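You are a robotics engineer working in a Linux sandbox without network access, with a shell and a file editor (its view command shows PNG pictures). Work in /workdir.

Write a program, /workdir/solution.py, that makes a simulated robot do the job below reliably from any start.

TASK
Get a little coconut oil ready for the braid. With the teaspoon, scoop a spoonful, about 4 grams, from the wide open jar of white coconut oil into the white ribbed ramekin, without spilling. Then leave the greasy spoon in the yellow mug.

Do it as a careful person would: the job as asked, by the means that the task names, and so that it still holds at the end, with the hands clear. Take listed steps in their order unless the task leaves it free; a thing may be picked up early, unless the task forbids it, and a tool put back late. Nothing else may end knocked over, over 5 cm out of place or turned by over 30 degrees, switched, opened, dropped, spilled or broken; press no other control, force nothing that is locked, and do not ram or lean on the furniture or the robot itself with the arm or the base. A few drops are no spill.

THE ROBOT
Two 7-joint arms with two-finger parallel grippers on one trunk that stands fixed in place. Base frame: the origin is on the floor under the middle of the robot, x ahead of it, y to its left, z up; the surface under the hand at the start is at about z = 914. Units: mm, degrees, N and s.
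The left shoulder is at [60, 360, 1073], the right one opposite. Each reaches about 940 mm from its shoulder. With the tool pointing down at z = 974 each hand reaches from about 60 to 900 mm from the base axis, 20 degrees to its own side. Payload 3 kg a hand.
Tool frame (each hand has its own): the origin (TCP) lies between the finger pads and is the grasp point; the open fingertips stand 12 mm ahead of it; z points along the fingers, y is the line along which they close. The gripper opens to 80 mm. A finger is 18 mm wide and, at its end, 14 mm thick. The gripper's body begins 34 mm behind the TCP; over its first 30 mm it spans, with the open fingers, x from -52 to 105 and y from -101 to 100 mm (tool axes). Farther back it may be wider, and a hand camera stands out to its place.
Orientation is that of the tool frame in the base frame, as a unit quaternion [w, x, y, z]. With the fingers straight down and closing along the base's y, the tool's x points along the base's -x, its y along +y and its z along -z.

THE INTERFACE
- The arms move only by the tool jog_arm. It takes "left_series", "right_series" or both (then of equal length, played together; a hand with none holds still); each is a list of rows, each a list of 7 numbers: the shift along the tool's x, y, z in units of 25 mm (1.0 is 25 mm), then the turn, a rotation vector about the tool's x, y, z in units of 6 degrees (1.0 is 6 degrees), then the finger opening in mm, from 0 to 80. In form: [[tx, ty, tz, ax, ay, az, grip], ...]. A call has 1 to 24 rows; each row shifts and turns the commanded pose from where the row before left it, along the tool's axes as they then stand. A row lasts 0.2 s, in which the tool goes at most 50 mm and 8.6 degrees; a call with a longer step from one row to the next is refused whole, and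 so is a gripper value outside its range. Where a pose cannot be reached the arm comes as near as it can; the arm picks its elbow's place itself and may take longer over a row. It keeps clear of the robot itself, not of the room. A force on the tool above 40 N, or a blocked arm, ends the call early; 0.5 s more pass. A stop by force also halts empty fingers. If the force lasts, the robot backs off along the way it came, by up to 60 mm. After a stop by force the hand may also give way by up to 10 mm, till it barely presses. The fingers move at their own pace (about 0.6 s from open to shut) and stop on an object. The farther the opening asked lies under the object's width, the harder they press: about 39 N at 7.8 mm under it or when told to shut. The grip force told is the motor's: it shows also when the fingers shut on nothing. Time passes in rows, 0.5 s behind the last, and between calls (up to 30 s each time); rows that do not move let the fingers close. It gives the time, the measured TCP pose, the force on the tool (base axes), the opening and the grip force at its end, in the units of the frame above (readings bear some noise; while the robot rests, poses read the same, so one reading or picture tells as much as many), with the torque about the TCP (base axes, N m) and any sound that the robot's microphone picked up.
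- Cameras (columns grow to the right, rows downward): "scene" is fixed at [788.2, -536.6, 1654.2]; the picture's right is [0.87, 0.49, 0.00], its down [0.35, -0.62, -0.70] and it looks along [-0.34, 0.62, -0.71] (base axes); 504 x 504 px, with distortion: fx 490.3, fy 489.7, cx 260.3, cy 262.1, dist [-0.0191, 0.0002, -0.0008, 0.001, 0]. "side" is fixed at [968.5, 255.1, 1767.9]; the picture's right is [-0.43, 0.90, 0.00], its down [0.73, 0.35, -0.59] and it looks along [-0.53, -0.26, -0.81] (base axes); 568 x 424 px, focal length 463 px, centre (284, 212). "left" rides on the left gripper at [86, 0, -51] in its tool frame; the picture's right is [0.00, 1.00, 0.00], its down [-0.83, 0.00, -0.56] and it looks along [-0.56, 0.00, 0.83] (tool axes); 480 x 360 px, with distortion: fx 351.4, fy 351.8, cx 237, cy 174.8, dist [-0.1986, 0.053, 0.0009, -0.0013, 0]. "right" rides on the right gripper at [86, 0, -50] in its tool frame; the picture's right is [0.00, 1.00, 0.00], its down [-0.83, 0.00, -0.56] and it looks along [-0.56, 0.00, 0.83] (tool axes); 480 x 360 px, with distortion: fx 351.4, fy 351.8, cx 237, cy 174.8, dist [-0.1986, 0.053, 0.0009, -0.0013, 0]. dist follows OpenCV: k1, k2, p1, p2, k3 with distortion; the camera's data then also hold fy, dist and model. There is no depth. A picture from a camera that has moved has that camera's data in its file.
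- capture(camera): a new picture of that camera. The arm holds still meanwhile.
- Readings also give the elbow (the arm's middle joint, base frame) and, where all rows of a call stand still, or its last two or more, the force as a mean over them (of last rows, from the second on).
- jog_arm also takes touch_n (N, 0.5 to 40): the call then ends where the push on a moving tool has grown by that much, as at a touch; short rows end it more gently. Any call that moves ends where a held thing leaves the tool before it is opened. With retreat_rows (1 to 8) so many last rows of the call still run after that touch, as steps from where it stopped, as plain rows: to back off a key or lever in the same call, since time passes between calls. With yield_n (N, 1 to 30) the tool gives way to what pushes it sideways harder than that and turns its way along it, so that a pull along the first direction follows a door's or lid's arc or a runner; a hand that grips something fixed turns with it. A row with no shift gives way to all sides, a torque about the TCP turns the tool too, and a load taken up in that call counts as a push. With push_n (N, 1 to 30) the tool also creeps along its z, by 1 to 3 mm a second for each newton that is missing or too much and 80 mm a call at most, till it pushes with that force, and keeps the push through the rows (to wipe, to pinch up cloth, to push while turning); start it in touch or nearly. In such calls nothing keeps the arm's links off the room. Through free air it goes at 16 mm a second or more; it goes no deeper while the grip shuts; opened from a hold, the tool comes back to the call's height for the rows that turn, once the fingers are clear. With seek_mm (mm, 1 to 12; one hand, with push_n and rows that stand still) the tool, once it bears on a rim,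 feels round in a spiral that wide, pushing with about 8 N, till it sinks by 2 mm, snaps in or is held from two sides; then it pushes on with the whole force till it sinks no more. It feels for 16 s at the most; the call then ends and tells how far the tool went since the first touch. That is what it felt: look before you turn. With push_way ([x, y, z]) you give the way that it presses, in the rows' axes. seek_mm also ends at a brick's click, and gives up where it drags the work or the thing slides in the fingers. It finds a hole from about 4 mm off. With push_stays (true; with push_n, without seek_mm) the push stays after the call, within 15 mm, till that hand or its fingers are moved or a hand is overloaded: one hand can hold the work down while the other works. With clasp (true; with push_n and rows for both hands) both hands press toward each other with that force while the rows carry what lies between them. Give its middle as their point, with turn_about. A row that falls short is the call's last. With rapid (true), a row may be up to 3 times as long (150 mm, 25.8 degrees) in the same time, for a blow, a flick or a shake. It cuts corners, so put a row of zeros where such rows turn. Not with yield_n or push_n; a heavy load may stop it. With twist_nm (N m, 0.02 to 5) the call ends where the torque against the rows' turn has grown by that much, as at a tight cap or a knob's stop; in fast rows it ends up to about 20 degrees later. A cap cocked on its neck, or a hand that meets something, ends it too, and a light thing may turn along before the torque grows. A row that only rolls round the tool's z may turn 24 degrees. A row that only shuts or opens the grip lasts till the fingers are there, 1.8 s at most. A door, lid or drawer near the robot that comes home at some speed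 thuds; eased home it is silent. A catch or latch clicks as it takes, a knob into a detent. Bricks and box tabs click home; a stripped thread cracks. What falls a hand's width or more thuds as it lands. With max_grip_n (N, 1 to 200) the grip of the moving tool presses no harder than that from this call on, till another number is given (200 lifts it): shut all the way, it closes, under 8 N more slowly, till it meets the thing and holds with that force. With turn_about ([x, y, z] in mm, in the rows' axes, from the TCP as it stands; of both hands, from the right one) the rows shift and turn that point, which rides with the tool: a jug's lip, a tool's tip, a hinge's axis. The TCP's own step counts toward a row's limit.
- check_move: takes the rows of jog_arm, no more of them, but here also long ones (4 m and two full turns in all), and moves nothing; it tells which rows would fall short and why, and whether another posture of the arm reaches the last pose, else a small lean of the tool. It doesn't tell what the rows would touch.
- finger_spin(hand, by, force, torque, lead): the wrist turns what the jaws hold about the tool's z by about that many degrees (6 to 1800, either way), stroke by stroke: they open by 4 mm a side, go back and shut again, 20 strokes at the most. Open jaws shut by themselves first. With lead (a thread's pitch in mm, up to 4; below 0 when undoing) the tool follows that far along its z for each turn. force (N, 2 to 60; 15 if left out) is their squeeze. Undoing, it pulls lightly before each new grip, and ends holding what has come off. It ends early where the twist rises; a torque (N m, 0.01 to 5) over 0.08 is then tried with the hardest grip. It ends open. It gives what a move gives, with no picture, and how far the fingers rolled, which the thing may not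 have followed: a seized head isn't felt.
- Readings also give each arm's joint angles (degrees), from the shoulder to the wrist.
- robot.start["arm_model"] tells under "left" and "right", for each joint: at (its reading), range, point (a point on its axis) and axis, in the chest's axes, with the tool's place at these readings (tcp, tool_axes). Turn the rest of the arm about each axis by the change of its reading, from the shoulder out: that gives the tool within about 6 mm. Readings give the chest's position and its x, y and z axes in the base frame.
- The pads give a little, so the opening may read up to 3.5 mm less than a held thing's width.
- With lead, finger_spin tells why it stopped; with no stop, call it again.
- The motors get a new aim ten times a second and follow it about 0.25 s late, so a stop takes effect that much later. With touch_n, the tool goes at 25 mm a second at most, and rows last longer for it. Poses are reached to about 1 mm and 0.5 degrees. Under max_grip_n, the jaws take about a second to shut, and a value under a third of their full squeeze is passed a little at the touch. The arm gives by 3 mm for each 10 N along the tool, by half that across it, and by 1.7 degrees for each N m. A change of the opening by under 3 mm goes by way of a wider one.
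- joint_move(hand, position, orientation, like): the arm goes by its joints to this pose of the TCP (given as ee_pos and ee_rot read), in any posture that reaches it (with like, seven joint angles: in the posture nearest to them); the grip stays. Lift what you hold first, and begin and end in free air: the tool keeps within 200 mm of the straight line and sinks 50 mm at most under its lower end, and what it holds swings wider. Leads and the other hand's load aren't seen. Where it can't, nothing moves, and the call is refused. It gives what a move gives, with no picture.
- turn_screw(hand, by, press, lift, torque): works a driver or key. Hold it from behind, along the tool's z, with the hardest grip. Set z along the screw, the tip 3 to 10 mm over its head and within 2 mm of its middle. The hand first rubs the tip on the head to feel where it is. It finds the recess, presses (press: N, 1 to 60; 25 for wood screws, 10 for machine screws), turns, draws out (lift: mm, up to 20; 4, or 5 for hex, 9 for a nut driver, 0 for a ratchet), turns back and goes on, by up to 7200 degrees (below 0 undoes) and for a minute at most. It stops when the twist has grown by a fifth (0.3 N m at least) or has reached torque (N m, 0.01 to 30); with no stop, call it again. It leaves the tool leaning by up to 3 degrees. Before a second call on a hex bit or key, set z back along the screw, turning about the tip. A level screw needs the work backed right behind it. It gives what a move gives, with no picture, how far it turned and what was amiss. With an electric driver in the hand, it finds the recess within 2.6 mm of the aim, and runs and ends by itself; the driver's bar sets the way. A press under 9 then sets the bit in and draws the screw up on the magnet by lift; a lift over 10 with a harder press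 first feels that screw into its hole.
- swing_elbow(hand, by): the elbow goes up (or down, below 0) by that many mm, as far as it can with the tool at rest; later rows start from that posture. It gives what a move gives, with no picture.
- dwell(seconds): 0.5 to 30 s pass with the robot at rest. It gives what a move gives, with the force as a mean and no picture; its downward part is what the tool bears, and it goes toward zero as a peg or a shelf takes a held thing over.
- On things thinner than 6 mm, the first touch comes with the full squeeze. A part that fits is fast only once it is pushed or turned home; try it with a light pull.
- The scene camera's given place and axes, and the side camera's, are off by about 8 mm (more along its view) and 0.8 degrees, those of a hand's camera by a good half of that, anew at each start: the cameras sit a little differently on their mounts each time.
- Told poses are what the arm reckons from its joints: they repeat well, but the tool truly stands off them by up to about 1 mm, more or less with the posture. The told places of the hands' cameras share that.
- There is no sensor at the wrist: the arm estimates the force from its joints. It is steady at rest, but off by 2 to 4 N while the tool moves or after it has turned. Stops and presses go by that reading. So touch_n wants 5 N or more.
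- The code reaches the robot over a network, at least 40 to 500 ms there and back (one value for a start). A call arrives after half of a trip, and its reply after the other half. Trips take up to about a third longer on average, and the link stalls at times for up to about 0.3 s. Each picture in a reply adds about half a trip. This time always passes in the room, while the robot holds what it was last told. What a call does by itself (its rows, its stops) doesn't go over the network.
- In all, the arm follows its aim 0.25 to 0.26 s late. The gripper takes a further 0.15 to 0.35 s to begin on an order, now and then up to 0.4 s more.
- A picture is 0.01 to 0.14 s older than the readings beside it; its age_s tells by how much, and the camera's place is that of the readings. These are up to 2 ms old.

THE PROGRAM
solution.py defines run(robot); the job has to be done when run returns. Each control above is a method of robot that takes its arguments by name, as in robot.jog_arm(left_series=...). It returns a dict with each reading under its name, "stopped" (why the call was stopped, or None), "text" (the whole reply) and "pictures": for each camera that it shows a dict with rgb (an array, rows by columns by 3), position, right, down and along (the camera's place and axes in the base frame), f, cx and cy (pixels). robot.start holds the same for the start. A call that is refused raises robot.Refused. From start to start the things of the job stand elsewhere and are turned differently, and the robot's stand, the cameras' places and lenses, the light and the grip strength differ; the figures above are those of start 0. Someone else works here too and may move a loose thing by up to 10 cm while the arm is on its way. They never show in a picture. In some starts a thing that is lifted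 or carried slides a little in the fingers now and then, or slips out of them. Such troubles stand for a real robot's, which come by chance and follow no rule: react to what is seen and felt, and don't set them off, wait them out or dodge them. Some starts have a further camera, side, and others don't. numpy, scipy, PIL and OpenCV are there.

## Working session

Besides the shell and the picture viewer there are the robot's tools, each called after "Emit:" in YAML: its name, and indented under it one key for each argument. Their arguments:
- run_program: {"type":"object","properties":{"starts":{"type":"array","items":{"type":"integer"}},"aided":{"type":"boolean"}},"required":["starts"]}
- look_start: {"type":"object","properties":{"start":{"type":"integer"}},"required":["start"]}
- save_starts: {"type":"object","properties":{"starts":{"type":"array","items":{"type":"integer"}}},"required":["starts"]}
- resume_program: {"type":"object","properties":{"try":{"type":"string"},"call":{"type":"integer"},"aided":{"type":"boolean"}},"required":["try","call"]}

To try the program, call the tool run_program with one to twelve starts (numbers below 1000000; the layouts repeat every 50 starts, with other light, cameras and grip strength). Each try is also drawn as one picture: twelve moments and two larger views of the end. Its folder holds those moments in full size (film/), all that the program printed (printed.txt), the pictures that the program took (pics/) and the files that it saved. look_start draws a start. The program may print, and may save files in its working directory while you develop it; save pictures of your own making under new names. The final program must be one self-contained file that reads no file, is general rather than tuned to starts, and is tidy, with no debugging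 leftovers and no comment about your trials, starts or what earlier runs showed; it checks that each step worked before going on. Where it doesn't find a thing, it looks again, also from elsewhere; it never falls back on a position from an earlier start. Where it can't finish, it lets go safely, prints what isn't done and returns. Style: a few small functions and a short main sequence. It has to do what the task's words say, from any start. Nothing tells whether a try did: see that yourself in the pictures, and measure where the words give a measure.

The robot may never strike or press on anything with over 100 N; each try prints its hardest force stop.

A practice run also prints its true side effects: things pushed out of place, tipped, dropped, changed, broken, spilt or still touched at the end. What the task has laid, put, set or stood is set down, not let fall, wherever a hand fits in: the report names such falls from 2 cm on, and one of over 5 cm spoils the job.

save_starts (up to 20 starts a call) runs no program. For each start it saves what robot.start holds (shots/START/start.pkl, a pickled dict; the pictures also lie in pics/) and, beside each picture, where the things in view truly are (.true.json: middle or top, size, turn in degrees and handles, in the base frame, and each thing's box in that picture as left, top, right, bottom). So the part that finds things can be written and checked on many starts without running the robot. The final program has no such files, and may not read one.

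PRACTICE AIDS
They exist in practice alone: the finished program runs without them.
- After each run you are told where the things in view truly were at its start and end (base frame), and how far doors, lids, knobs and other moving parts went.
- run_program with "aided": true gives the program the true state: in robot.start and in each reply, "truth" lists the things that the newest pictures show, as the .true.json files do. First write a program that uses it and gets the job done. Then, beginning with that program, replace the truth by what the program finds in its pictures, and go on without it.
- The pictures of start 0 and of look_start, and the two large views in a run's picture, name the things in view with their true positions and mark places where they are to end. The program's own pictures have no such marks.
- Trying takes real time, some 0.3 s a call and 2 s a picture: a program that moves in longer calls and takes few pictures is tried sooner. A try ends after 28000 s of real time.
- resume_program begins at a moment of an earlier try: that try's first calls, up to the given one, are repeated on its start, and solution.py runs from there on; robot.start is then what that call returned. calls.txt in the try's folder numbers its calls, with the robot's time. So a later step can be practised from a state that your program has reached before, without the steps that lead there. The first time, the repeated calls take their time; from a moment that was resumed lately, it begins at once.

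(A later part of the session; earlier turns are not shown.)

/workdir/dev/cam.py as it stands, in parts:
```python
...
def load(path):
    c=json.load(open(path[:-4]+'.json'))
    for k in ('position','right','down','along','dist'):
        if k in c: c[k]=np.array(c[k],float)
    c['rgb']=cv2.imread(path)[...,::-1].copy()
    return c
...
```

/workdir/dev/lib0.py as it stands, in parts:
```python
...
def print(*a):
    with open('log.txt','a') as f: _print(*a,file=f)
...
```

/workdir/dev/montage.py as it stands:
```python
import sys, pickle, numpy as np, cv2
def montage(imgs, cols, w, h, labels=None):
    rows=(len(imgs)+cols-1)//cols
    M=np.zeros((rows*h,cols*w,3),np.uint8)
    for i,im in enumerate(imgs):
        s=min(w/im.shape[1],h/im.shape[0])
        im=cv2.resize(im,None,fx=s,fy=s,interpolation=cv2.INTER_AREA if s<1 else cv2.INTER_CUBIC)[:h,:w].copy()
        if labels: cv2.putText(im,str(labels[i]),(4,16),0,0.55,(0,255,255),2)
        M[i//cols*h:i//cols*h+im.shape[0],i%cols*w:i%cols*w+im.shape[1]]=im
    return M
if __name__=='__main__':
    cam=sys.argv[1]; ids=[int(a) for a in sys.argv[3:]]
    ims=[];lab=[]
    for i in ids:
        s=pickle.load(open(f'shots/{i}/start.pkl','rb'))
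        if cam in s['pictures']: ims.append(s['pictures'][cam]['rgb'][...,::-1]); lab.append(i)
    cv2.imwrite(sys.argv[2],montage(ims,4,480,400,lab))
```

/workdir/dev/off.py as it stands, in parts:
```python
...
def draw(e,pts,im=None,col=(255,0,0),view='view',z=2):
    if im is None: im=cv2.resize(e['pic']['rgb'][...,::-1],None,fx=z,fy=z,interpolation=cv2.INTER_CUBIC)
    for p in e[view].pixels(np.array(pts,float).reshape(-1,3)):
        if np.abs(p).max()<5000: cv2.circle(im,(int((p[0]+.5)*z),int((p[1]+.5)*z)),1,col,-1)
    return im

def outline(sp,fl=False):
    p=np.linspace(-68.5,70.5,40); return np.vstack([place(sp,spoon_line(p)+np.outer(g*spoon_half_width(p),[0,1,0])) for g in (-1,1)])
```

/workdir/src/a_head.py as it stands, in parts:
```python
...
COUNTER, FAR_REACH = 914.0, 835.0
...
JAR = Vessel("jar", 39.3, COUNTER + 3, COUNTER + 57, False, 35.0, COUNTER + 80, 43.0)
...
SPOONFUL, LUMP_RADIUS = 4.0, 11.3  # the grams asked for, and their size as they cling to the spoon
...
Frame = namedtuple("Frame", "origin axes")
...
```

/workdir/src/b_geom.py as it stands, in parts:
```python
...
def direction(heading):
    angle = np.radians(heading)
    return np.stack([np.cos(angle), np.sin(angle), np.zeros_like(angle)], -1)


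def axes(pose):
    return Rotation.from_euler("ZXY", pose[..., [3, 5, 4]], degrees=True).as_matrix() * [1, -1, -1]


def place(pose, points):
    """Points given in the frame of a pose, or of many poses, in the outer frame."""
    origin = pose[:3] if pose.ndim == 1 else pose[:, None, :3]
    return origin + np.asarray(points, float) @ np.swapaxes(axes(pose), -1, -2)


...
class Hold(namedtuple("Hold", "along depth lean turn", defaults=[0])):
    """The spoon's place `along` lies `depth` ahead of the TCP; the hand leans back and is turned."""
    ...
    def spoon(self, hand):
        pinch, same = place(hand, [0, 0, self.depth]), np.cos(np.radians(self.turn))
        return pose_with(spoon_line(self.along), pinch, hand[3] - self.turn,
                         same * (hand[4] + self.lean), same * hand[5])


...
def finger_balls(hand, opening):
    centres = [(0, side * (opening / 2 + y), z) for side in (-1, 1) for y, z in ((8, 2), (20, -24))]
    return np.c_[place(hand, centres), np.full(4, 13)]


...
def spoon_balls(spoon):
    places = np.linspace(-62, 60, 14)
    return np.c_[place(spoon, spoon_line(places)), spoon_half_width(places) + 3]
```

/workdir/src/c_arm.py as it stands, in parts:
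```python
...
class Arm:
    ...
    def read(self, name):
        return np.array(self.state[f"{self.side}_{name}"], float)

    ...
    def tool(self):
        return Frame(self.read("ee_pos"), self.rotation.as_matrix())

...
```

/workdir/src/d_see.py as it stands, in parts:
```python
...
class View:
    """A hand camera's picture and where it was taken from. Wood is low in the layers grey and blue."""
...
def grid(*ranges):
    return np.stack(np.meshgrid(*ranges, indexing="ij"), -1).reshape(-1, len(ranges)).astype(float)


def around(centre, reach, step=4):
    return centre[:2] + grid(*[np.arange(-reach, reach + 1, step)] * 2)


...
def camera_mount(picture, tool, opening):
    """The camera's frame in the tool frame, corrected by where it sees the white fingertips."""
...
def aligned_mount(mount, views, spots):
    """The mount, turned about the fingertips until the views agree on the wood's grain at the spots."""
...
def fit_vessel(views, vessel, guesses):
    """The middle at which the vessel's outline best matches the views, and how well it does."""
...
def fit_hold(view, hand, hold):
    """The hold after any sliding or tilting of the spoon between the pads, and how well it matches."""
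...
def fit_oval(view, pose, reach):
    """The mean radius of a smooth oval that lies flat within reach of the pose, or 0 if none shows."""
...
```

View /workdir/tmp/e.png

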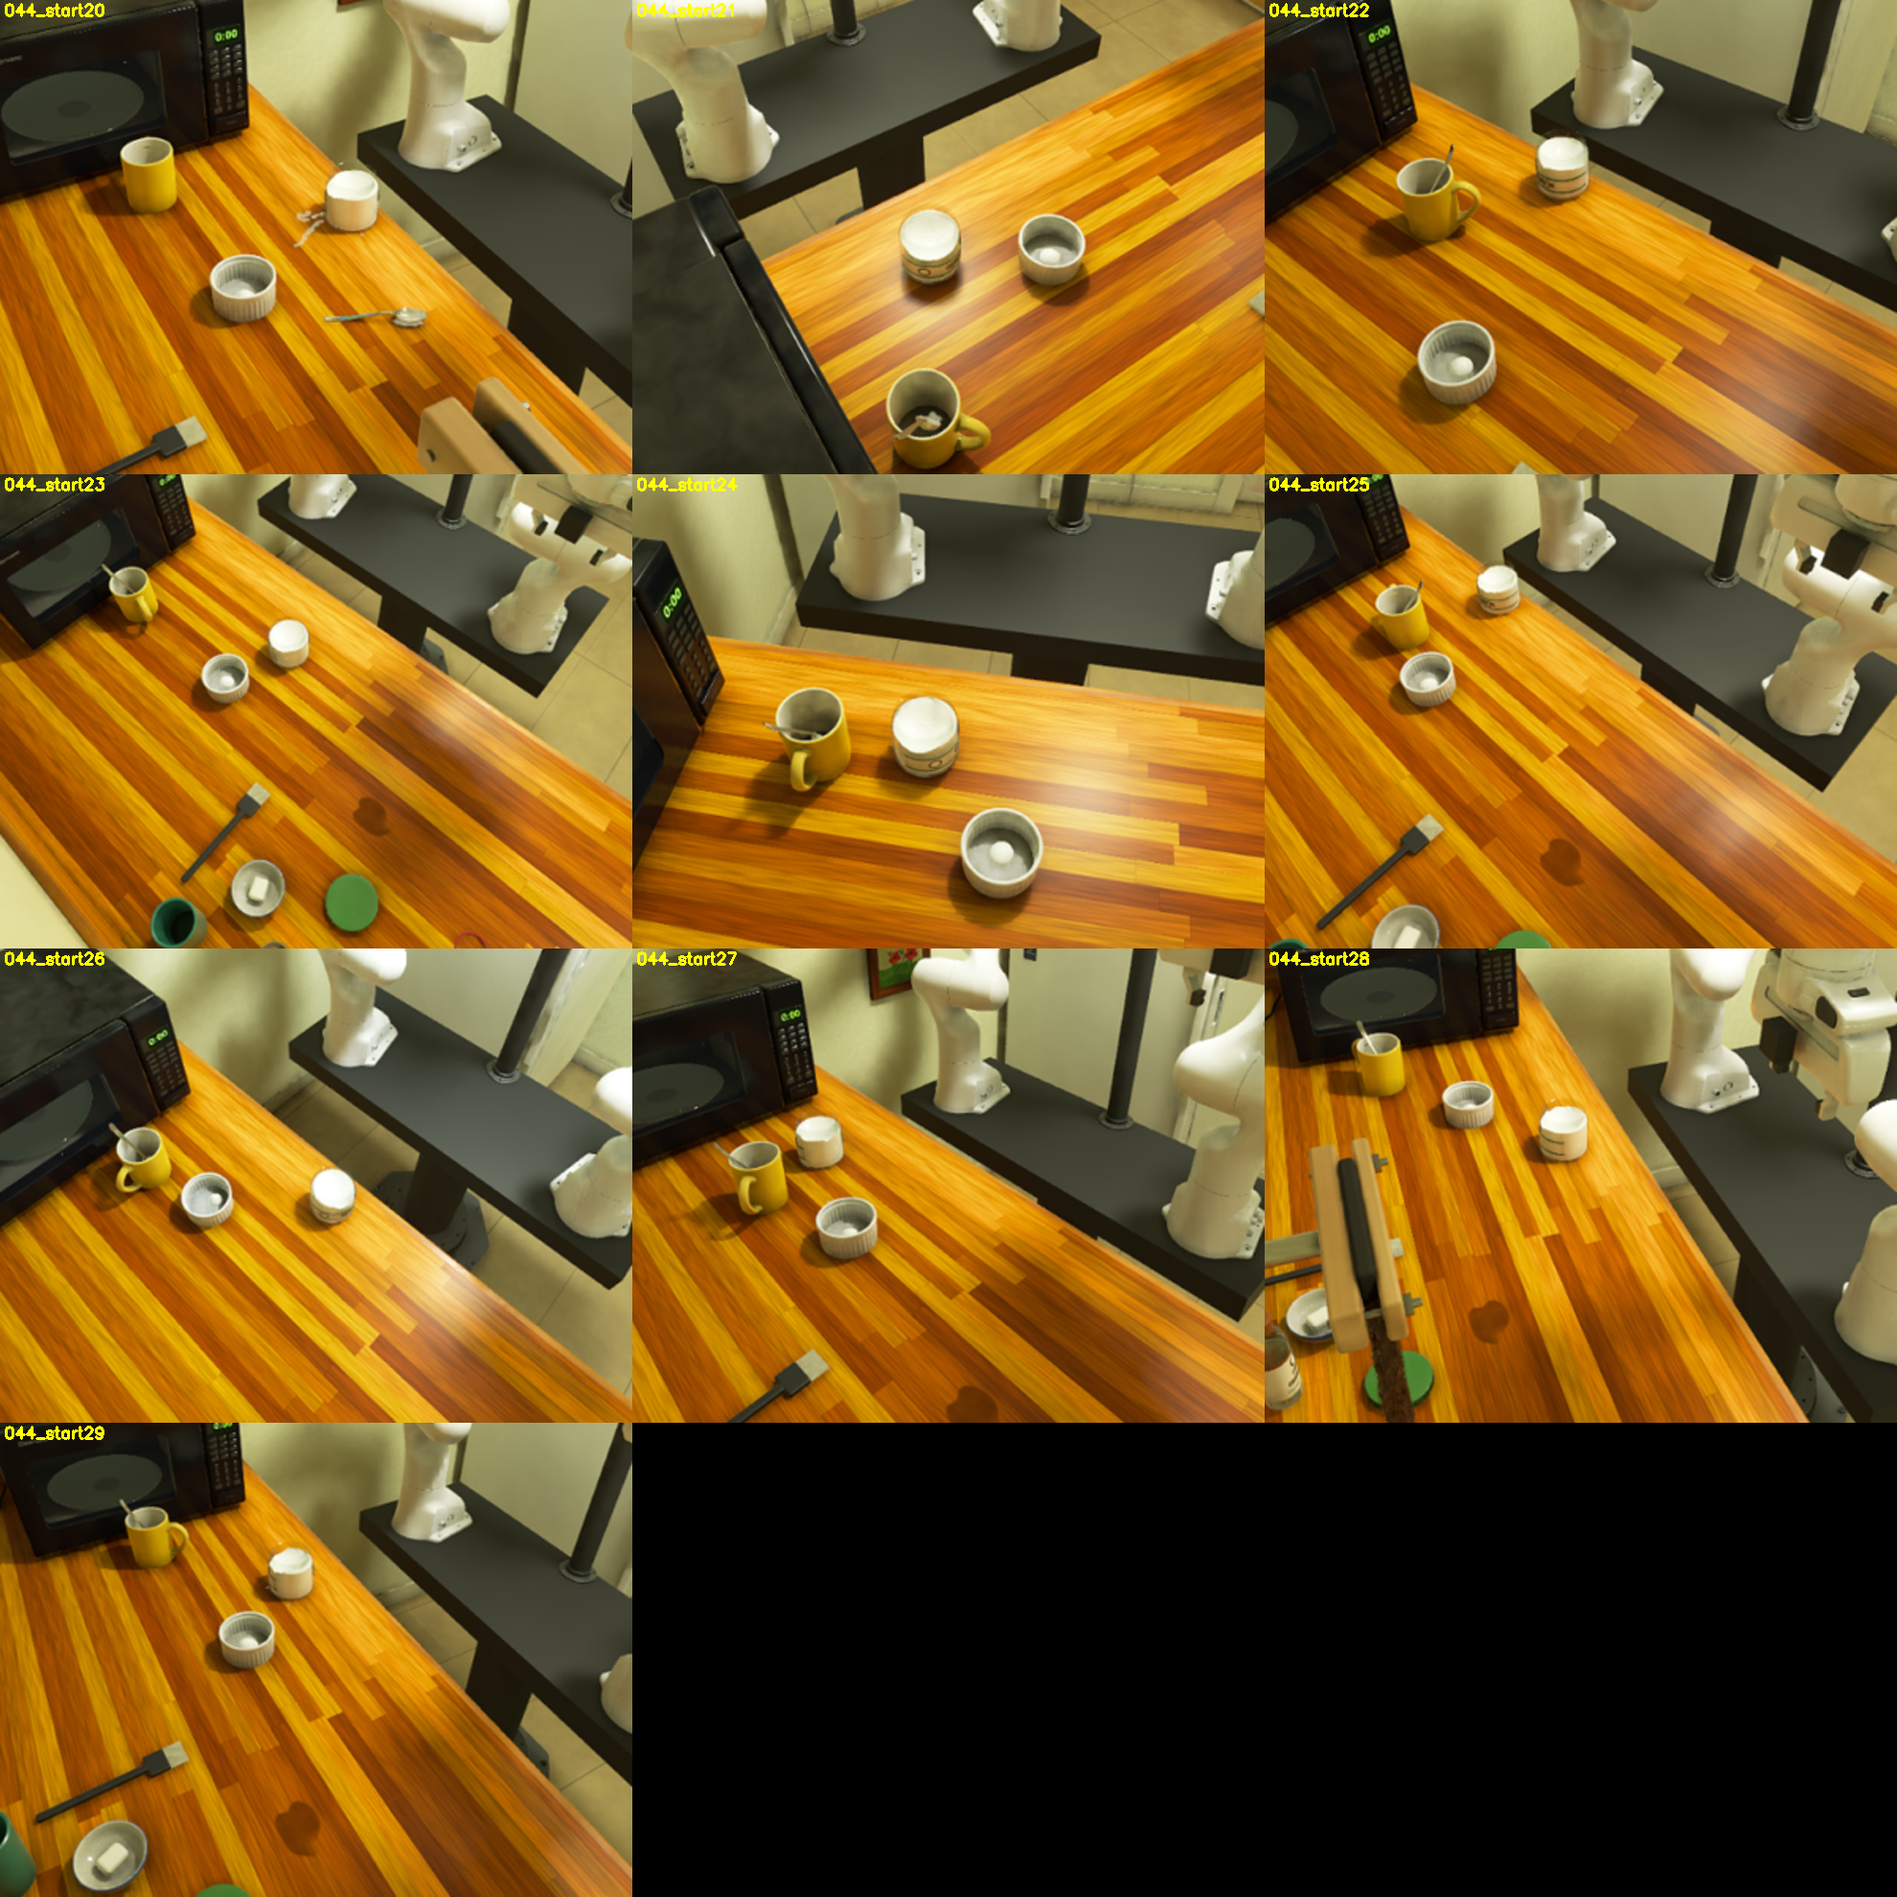

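View /workdir/tmp/m.png

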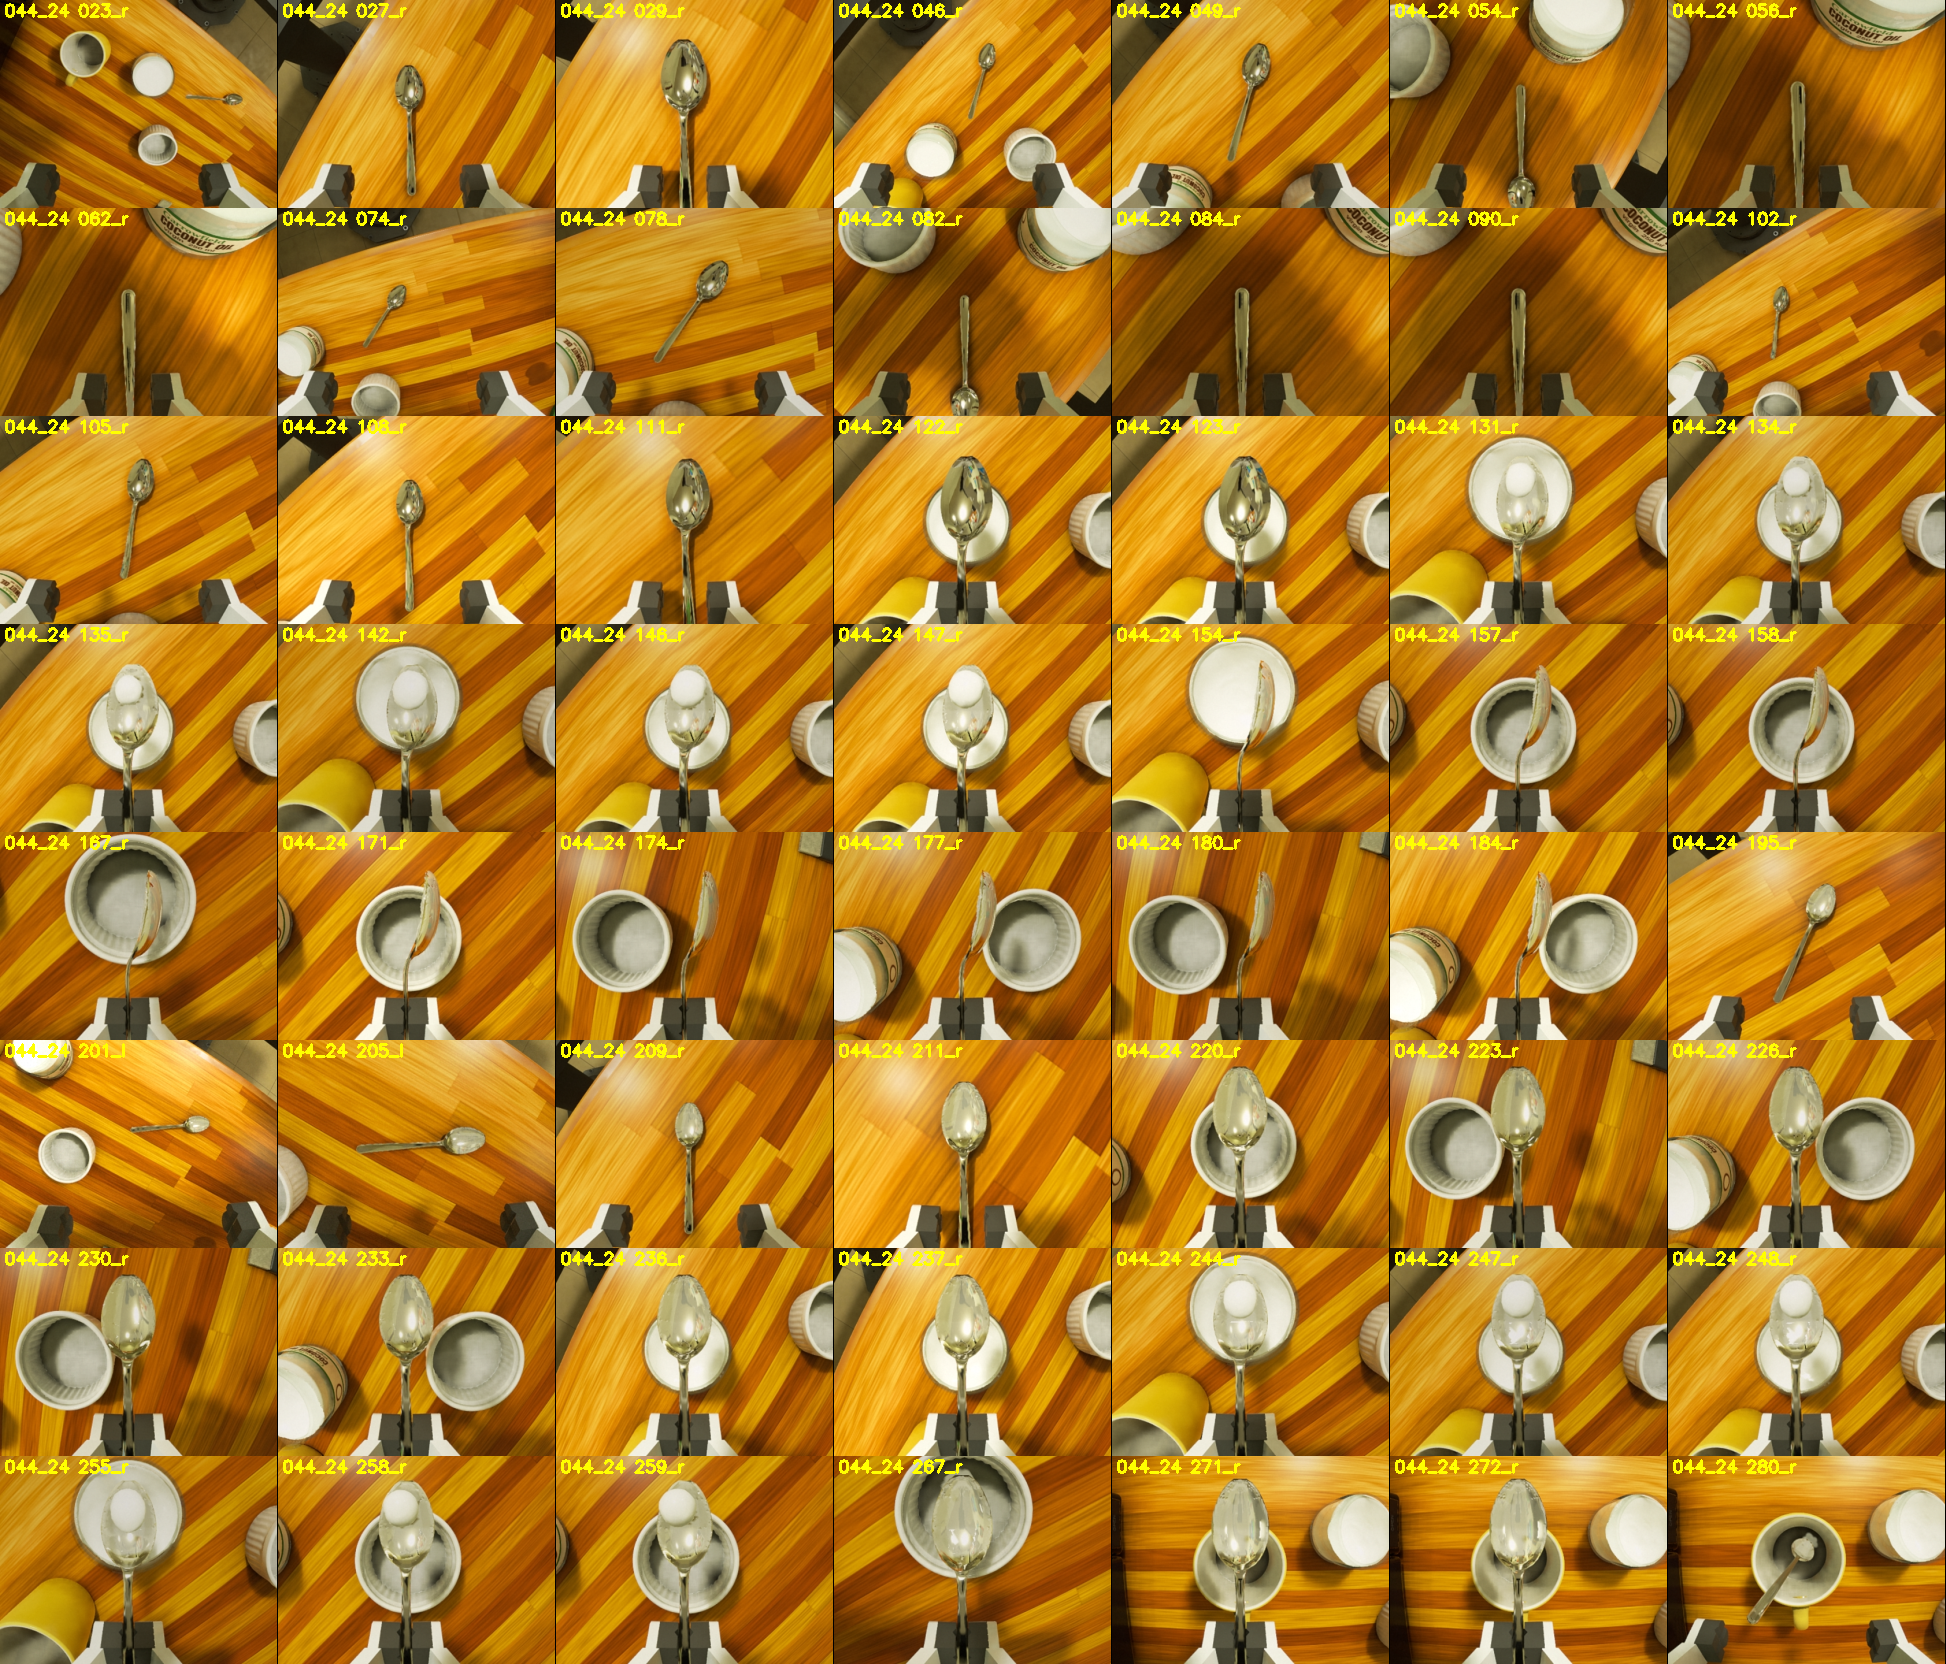

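```bash
cd /workdir && cat dev/peek.py dev/dbg1.py dev/sh.sh dev/ll.sh dev/resume.py dev/r1.py dev/ed.py dev/off.py; cat runs/044_start20/pics/095_right.json
```

```text
_stow=stow_spoon
def stow_spoon(cook):
    _stow(cook)
    cook.locate(RAMEKIN); c=cook.room.centres
    with suppress(Trouble): cook.arm.look(gazes([*c[RAMEKIN],COUNTER+12],190,slants=(36,)))
    cook.arm.look(gazes([*(c[JAR]+c[RAMEKIN]+c[MUG])/3,COUNTER],380))

import json, pickle, traceback, time as _time
_print=print
def _fmt(v):
    if isinstance(v,np.ndarray): return np.round(v,1).tolist()
    if isinstance(v,(float,np.floating)): return round(float(v),2)
    if isinstance(v,Vessel): return v.name
    if isinstance(v,Arm): return v.side
    if isinstance(v,tuple): return tuple(_fmt(x) for x in v)
    if isinstance(v,list): return f'[{len(v)}]'
    if isinstance(v,(str,int,bool,np.bool_,type(None))): return v
    return type(v).__name__
def log(*a):
    with open('log.txt','a') as f: _print(*[v if isinstance(v,list) else _fmt(v) for v in a],file=f)
DATA=[]; SPY=[None]; TAG=['start']
class Spy:
    def __init__(s,robot):
        s._r=robot; s.start=robot.start; s.Refused=robot.Refused; s.truth={}; s.n=0; s.t=0; s._note(robot.start); SPY[0]=s
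    def _note(s,r):
        for t in r.get('truth',[]):
            o=s.truth.get(t['name'])
            if o and t['name'] not in('teaspoon','hair lock') and 'centre' in t and np.abs(np.subtract(o['centre'],t['centre'])).max()>2: log('MOVED',t['name'],o['centre'],t['centre'])
            s.truth[t['name']]=t
    def __getattr__(s,name):
        def call(**kw):
            r=getattr(s._r,name)(**kw); s._note(r); s.n+=1
            side='left' if 'left_series' in kw else 'right'
            if name=='jog_arm':
                s.t=r['time_s']
                q=r[side+'_ee_rot']; e=Rotation.from_quat([*q[1:],q[0]]).as_euler('ZYX',degrees=True)
                log('   ',s.n,side[0],r['time_s'],len(kw[side+'_series']),[round(v) for v in r[side+'_ee_pos']],[round(v) for v in e[:2]],'w',r[side+'_width'],'F',[round(v) for v in r[side+'_wrist_force']],'e',round(r[side+'_elbow'][1]),'q',[round(v) for v in r[side+'_joint angles']])
                if r['stopped']: log('STOP',s.n,r['stopped'][:110])
                for k in r:
                    if 'sound' in k or 'heard' in k: log('SOUND',k,str(r[k]))
            elif name=='swing_elbow': log('    swing',s.n,r['time_s'],r[kw['hand']+'_elbow'],r[kw['hand']+'_ee_pos'],r['stopped'],r['text'][:90].replace('\n',' '))
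            elif name=='check_move':
                if 'fall short' in r['text']: log('  check',s.n,r['text'][:160])
            return r
        return call
    def centre(s,v):
        t=s.truth.get({'jar':'coconut oil jar','ramekin':'oil dish','mug':'mug'}[v.name])
        if not t: return np.zeros(2)
        c=np.array(t['centre'][:2])
        return c-18.5*direction(float(t['yaw']))[:2] if v.name=='mug' else c
    def spoon(s):
        t=s.truth.get('teaspoon'); return t and f"true {t['centre']} yaw {t['yaw']} tilt {t.get('tilt')}"
def _wrap(name,after):
    f=globals()[name]
    def g(*a,**k):
        r=f(*a,**k); after(r,*a,**k); return r
    globals()[name]=g
_wrap('fit_vessel',lambda r,views,v,g: log(' vessel',v,r[0],'match',r[1],'err',r[0]-SPY[0].centre(v)))
_wrap('fit_spoon',lambda r,*a,**k: log(' spoon',r,'mid',place(r.pose,[0,0,-7]),SPY[0].spoon()))
_wrap('fit_propped',lambda r,*a,**k: log(' propped',r,'mid',place(r.pose,[0,0,-7]),SPY[0].spoon()))
LAST=[None]
_wrap('best_fit',lambda r,*a: LAST.__setitem__(0,r))
_wrap('fit_oval',lambda r,*a: log(' lump',r,LAST[0]))
_wrap('refit_spoon',lambda r,*a,**k: log(' refit',r.match,r.pose,SPY[0].spoon()))
_wrap('aligned_mount',lambda r,m,*a: log(' align',np.round(Rotation.from_matrix(r.axes@m.axes.T).as_rotvec(degrees=True),2).tolist(),r.origin))
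_wrap('fit_hold',lambda r,view,hand,hold: log(' hold',r[0][:3],'match',r[1],'mid',place(r[0].spoon(hand),[0,0,-7]),r[0].spoon(hand)[3:],SPY[0].spoon()))
def _trace(owner,name):
    f=getattr(owner,name) if owner else globals()[name]
    def g(*a,**k):
        log('>',name,*[_fmt(v) for v in a[1:]],'call',SPY[0].n); TAG.append(name+''.join('_'+v.name for v in a if isinstance(v,Vessel)))
        try: return f(*a,**k)
        finally: TAG.pop()
    setattr(owner,name,g) if owner else globals().update({name:g})
for _n in 'survey locate find_spoon grasp lay_down check_hold press_level turn_over drag_clear serve_oil stow_spoon scoop wipe weigh let_go sees_dollop sees_spoon_in'.split():
    if hasattr(Cook,_n): _trace(Cook,_n)
    elif _n in globals(): _trace(None,_n)
_view=Arm.view
def _rec(a,pic,tag): DATA.append(dict(tag=tag,n=SPY[0].n,side=a.side,pic=pic,pos=a.read('ee_pos'),rot=a.read('ee_rot'),width=a.read('width'),truth=dict(SPY[0].truth),hold=a.hold and tuple(a.hold),mount=tuple(a.mount),centres={v.name:c for v,c in a.room.centres.items()}))
def _v(a,*p,**k):
    v=_view(a,*p,**k); _rec(a,v.lens,TAG[-1]); return v
Arm.view=_v
_init=Arm.__init__
def _i(a,*p): _init(a,*p); _rec(a,a.state['pictures'][a.side],'start')
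Arm.__init__=_i
_choose=Arm.choose
def _c(a,o):
    r=_choose(a,o)
    if r[0] is None or r[1] is not None: log(' chose',a,r[1],'effort',r[0] is not None and a.effort(r[0]))
    return r
Arm.choose=_c
_run=run
def run(robot):
    try: _run(Spy(robot))
    except Exception: log(traceback.format_exc()); raise
    finally: log('END',SPY[0].t,SPY[0].spoon()); pickle.dump(DATA,open('data.pkl','wb'))
#!/bin/bash
for d in "$@"; do echo "== $d"; dev/lg.sh $d | grep -E "lump|hold \(|STOP|SOUND|MOVED|chose.*\([0-9]+,-?[0-9]+\)|None|propped|find|press|lay_down|grasp|check [0-9]|wipe|scoop|weigh|dollop|stow|Error" | sed -E 's/ hold \(([-0-9]+)[.0-9]*,[^,]*,([0-9]+).*/h\1\/\2/; s/ lump ([0-9.]+) .*,([-0-9.]+)\)/L\1(\2)/; s/ chose [a-z]* (\(.*\)) effort ([0-9]+).*/\1e\2/; s/ propped \(([0-9.]+).*/P\1/; s/ spoon \(([0-9.]+).*/S\1/; s/ \[[0-9]+\]//; s/ call /@/; s/^> /|/' | cut -c1-60 | tr '\n' ' '; echo; done
#!/bin/bash
cat $1/log.txt | sed 's/np.float64(\([-0-9.]*\))/\1/g; s/\.0\([],) ]\)/\1/g; s/, /,/g; s/ e -\?[0-9]* q.*//' | grep -v swing | cut -c1-150
import pickle as _pk
def resumed(robot,d,call):
    D=[e for e in _pk.load(open(f'/workdir/runs/{d}/data.pkl','rb')) if e['n']<=call]
    S0=_pk.load(open('/workdir/shots/0/start.pkl','rb'))
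    robot.start={**S0,**robot.start,'pictures':S0['pictures']}
    cook=Cook(robot)
    for a in cook.arms: a.mount=Frame(*[e for e in D if e['side']==a.side][-1]['mount'])
    e=D[-1]; cook.arm=cook.arms[e['side']=='right']; cook.room.centres={v:e['centres'][v.name] for v in (JAR,RAMEKIN,MUG)}; cook.room.microwave=-345
    cook.spoon=Spoon(1,np.zeros(6),None)
    if e['hold']: cook.arm.hold=Hold(*e['hold'][:4]); cook.arm.opening=0.; cook.check_hold()
    return cook
def run(robot):
    cook=resumed(robot,'038_start166',67); cook.arm.hold=None; cook.arm.opening=80.; cook.room.microwave=-390
    cook.find_spoon()
    cook.persist(Cook.take_spoon)
    cook.check_hold()
def sub(f,a,b):
    f='src/'+[x for x in __import__('os').listdir('src') if x.startswith(f)][0]
    s=open(f).read(); assert s.count(a)==1,(f,a,s.count(a)); open(f,'w').write(s.replace(a,b))
def cut(f,a,z,b):
    f='src/'+[x for x in __import__('os').listdir('src') if x.startswith(f)][0]
    s=open(f).read(); assert s.count(a)==1,(f,a,s.count(a)); i=s.index(a); j=s.index(z,i+1) if z else len(s); open(f,'w').write(s[:i]+b+s[j:])
import sys,pickle,glob,time,os
sys.path.insert(0,'dev')
from montage import montage
exec(''.join(open(f).read() for f in sorted(glob.glob('src/*.py'))))
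np.set_printoptions(precision=1,suppress=True,linewidth=200)
NAMES={'jar':'coconut oil jar','ramekin':'oil dish','mug':'mug'}
def rot(e): return Rotation.from_quat(np.roll(e['rot'],-1))
def centre(e,v):
    t=e['truth'][NAMES[v.name]]; c=np.array(t['centre'][:2])
    return c-18.5*direction(float(t['yaw']))[:2] if v.name=='mug' else c
def loadrun(d):
    D=pickle.load(open(d+'/data.pkl','rb')); M={}
    for e in D:
        R=rot(e); tool=Frame(e['pos'],R.as_matrix())
        if 'mount' in e: M[e['side']]=Frame(*e['mount'])
        elif e['tag']=='start': M[e['side']]=camera_mount(e['pic'],tool,e['width'])
        e['mount']=M[e['side']]
        e['hand']=np.r_[e['pos'],Rotation.from_matrix(R.as_matrix()*[1,-1,-1]).as_euler('ZXY',degrees=True)[[0,2,1]]]
        if e.get('hold'): e['hold']=Hold(*e['hold'][:4]) if len(e['hold'])>3 else Hold(-12,8,*e['hold'][1:])
        balls=finger_balls(e['hand'],e['width'])
        e['bare']=View(e['pic'],tool,e['mount'],balls)
        if e.get('hold'): balls=np.vstack([balls,spoon_balls(e['hold'].spoon(e['hand']))])
        e['view']=View(e['pic'],tool,e['mount'],balls)
    return D
def draw(e,pts,im=None,col=(255,0,0),view='view',z=2):
    if im is None: im=cv2.resize(e['pic']['rgb'][...,::-1],None,fx=z,fy=z,interpolation=cv2.INTER_CUBIC)
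    for p in e[view].pixels(np.array(pts,float).reshape(-1,3)):
        if np.abs(p).max()<5000: cv2.circle(im,(int((p[0]+.5)*z),int((p[1]+.5)*z)),1,col,-1)
    return im

def outline(sp,fl=False):
    p=np.linspace(-68.5,70.5,40); return np.vstack([place(sp,spoon_line(p)+np.outer(g*spoon_half_width(p),[0,1,0])) for g in (-1,1)])
{"position": [448.6, -50.3, 1116.3], "right": [0.339, 0.9407, -0.002], "down": [0.9107, -0.3276, 0.2514], "along": [0.2358, -0.087, -0.9679], "f": 351.4, "cx": 237.0, "cy": 174.8, "fy": 351.8, "dist": [-0.1986, 0.053, 0.0009, -0.0013, 0], "model": "radial", "age_s": 0.076}
```

Emit:
save_starts:
  starts: [20,21,22,23,24,25,26,27,28,29]

```text
shots/20: start.pkl, pics/000_scene.true.json, pics/000_right.true.json, pics/000_left.true.json, pics/000_side.true.json
shots/21: start.pkl, pics/000_scene.true.json, pics/000_right.true.json, pics/000_left.true.json, pics/000_side.true.json
shots/22: start.pkl, pics/000_scene.true.json, pics/000_right.true.json, pics/000_left.true.json, pics/000_side.true.json
shots/23: start.pkl, pics/000_scene.true.json, pics/000_right.true.json, pics/000_left.true.json, pics/000_side.true.json
shots/24: start.pkl, pics/000_scene.true.json, pics/000_right.true.json, pics/000_left.true.json, pics/000_side.true.json
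shots/25: start.pkl, pics/000_scene.true.json, pics/000_right.true.json, pics/000_left.true.json, pics/000_side.true.json
shots/26: start.pkl, pics/000_scene.true.json, pics/000_right.true.json, pics/000_left.true.json, pics/000_side.true.json
shots/27: start.pkl, pics/000_scene.true.json, pics/000_right.true.json, pics/000_left.true.json, pics/000_side.true.json
shots/28: start.pkl, pics/000_scene.true.json, pics/000_right.true.json, pics/000_left.true.json, pics/000_side.true.json
shots/29: start.pkl, pics/000_scene.true.json, pics/000_right.true.json, pics/000_left.true.json, pics/000_side.true.json
```

```bash
cd /workdir && cat > dev/replay.py <<'E'
exec(open('dev/off.py').read())
import json
def loadfinal(d):
    k=int(d.split('start')[1]); S=pickle.load(open(f'shots/{k}/start.pkl','rb')); told={}; M={}; E=[]
    for side in ('left','right'):
        p=S['pictures'][side]; tool=Frame(np.array(S[side+'_ee_pos']),Rotation.from_quat(np.roll(S[side+'_ee_rot'],-1)).as_matrix())
        told[side]=Frame((p['position']-tool.origin)@tool.axes,tool.axes.T@np.transpose([p[a] for a in('right','down','along')])); M[side]=camera_mount(p,tool,80.)
    for f in sorted(glob.glob(d+'/pics/*.png')):
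        n=int(os.path.basename(f)[:3]); side=os.path.basename(f)[4:-4]
        if n==0: continue
        p=json.load(open(f[:-3]+'json')); p['rgb']=cv2.imread(f)[...,::-1].copy()
        R=Rotation.from_matrix(np.transpose([p[a] for a in('right','down','along')])@told[side].axes.T).as_matrix(); tool=Frame(p['position']-R@told[side].origin,R)
        E.append(dict(n=n,side=side,pic=p,tool=tool,hand=np.r_[tool.origin,Rotation.from_matrix(R*[1,-1,-1]).as_euler('ZXY',degrees=True)[[0,2,1]]]))
    for side,y in (('left',280),('right',-150)):
        vs=[View(e['pic'],e['tool'],M[side],finger_balls(e['hand'],80)) for e in E[:6] if e['side']==side]
        M[side]=aligned_mount(M[side],vs,grid(range(500,780,6),range(y-140,y+160,6),[COUNTER]))
    for e in E: e['mount']=M[e['side']]; e['bare']=View(e['pic'],e['tool'],e['mount'],finger_balls(e['hand'],5))
    return {e['n']:e for e in E}
def hidden(e,hold): return View(e['pic'],e['tool'],e['mount'],np.vstack([finger_balls(e['hand'],5),spoon_balls(hold.spoon(e['hand']))]))
E
cat > dev/t50.py <<'E'
exec(open('dev/replay.py').read())
E=loadfinal('runs/044_start20'); hold=Hold(-12,8,35); c=np.array([453.,-52]); ims=[];lab=[]
print(E[85]['mount'].origin)
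for n,e in E.items():
    if n<85: continue
    h,m=fit_hold(e['bare'],e['hand'],hold)
    if m>0.45: hold=h
    sp=hold.spoon(e['hand']); e['view']=hidden(e,hold)
    v=fit_vessel([e['view']],JAR,around(c,30,3)) if n<155 else ''
    print(n,np.round(h[:3],1),round(m,2),sp[3:],v,round(SPOONFUL*(fit_oval(e['bare'],np.r_[place(sp,[58,0,-7]),sp[3:]],23)/LUMP_RADIUS)**1.2,1))
    if n in(86,95,99,107,111,119,123,135):
        im=draw(e,outline(sp),view='bare'); im=draw(e,np.c_[v[0]+39.3*direction(np.arange(0,360,8.))[:,:2],np.full(45,JAR.level)],im,(0,0,255),view='bare'); ims.append(im[:,230:730]); lab.append(n)
cv2.imwrite('tmp/m.png',montage(ims,4,500,720,lab))
E
python dev/t50.py 2>/dev/null
```

```text
[ 85.5   1.7 -45.8]
85 [-13.1   8.   34.9] 0.74 [150.    5.9  -0.2] (array([452.5, -50.5]), np.float64(0.7944694801613137)) 0.0
86 [-13.2   8.   34.8] 0.74 [150.    5.8  -0.2] (array([452.5, -50.8]), np.float64(0.7933989933558873)) 0.0
95 [-12.9   8.   35.7] 0.62 [160.2  15.9   0.1] (array([451.5, -50.7]), np.float64(0.6367967128753662)) 4.6
98 [-13.    8.   34.4] 0.69 [164.8   5.6  -0.3] (array([452.7, -51.5]), np.float64(0.7396165302821568)) 4.7
99 [-13.3   8.   34.1] 0.68 [164.8   5.2  -0.3] (array([452.5, -51.5]), np.float64(0.738518374306815)) 4.7
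107 [-8.5  8.  34.8] 0.53 [160.2  15.6   0.1] (array([451.7, -50.3]), np.float64(0.6459233514193831)) 3.2
110 [-9.1  8.  34. ] 0.69 [164.8   5.4  -0.3] (array([452. , -51.3]), np.float64(0.730956889964916)) 2.4
111 [-9.3  8.  34.3] 0.68 [164.8   5.7  -0.3] (array([452.3, -51.5]), np.float64(0.7177051135471889)) 2.5
119 [-3.4  8.  34.5] 0.57 [160.1  15.3   0.1] (array([451.7, -50.5]), np.float64(0.6619527990167792)) 2.7
122 [-4.1  8.  34. ] 0.65 [164.9   5.   -0.1] (array([457., -51.]), np.float64(0.6690676762507513)) 2.1
123 [-4.2  8.  34. ] 0.68 [164.9   5.   -0.1] (array([452.2, -50.7]), np.float64(0.732808837890625)) 2.0
130 [-3.5  8.  30.2] 0.61 [160.1  10.8   0. ] (array([451.5, -50.8]), np.float64(0.6674526929855347)) 2.8
134 [-3.8  8.  29.1] 0.62 [164.9   0.2  -0.2] (array([458. , -53.3]), np.float64(0.6022312243779501)) 2.3
135 [-3.7  8.  29. ] 0.62 [164.9   0.1  -0.1] (array([453., -52.]), np.float64(0.5512097279230753)) 2.3
142 [-2.5  8.  24.2] 0.63 [160.1   9.9  -0.5] (array([451.5, -50.5]), np.float64(0.6448274759145883)) 3.1
145 [-3.5  8.  24.5] 0.65 [165.   -4.8  -0.1] (array([458.3, -52. ]), np.float64(0.4746370315551758)) 3.0
146 [-3.4  8.  24.2] 0.66 [165.   -5.1  -0.1] (array([457. , -53.2]), np.float64(0.4787608782450358)) 3.7
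154 [-1.   8.  17.5] 0.67 [170.1   8.2  -0.2] (array([451.3, -50.2]), np.float64(0.6222976048787435)) 3.8
157 [-1.6  8.  19.8] 0.58 [120.   -9.5  -0.2]  3.6
158 [-1.6  8.  20.5] 0.57 [120.   -8.8  -0.2]  4.0
168 [-0.6  8.  14.2] 0.67 [130.1  13.5  -0.1]  0.0
173 [ 0.7  8.  16.8] 0.63 [-105.2  -12.4    0.3]  0.0
178 [ 1.   8.  14.7] 0.76 [-74.9 -14.4  -0.3]  0.0
179 [ 1.1  8.  15. ] 0.75 [-75.  -14.2  -0.3]  0.0
187 [ 2.6  8.  18.7] 0.68 [-90.1 -10.5   0.6]  0.0
190 [ 5.   8.  18.1] 0.74 [-60.1 -11.1   0.1]  0.0
191 [ 5.   8.  17.7] 0.73 [-60.1 -11.5   0.1]  0.0
```

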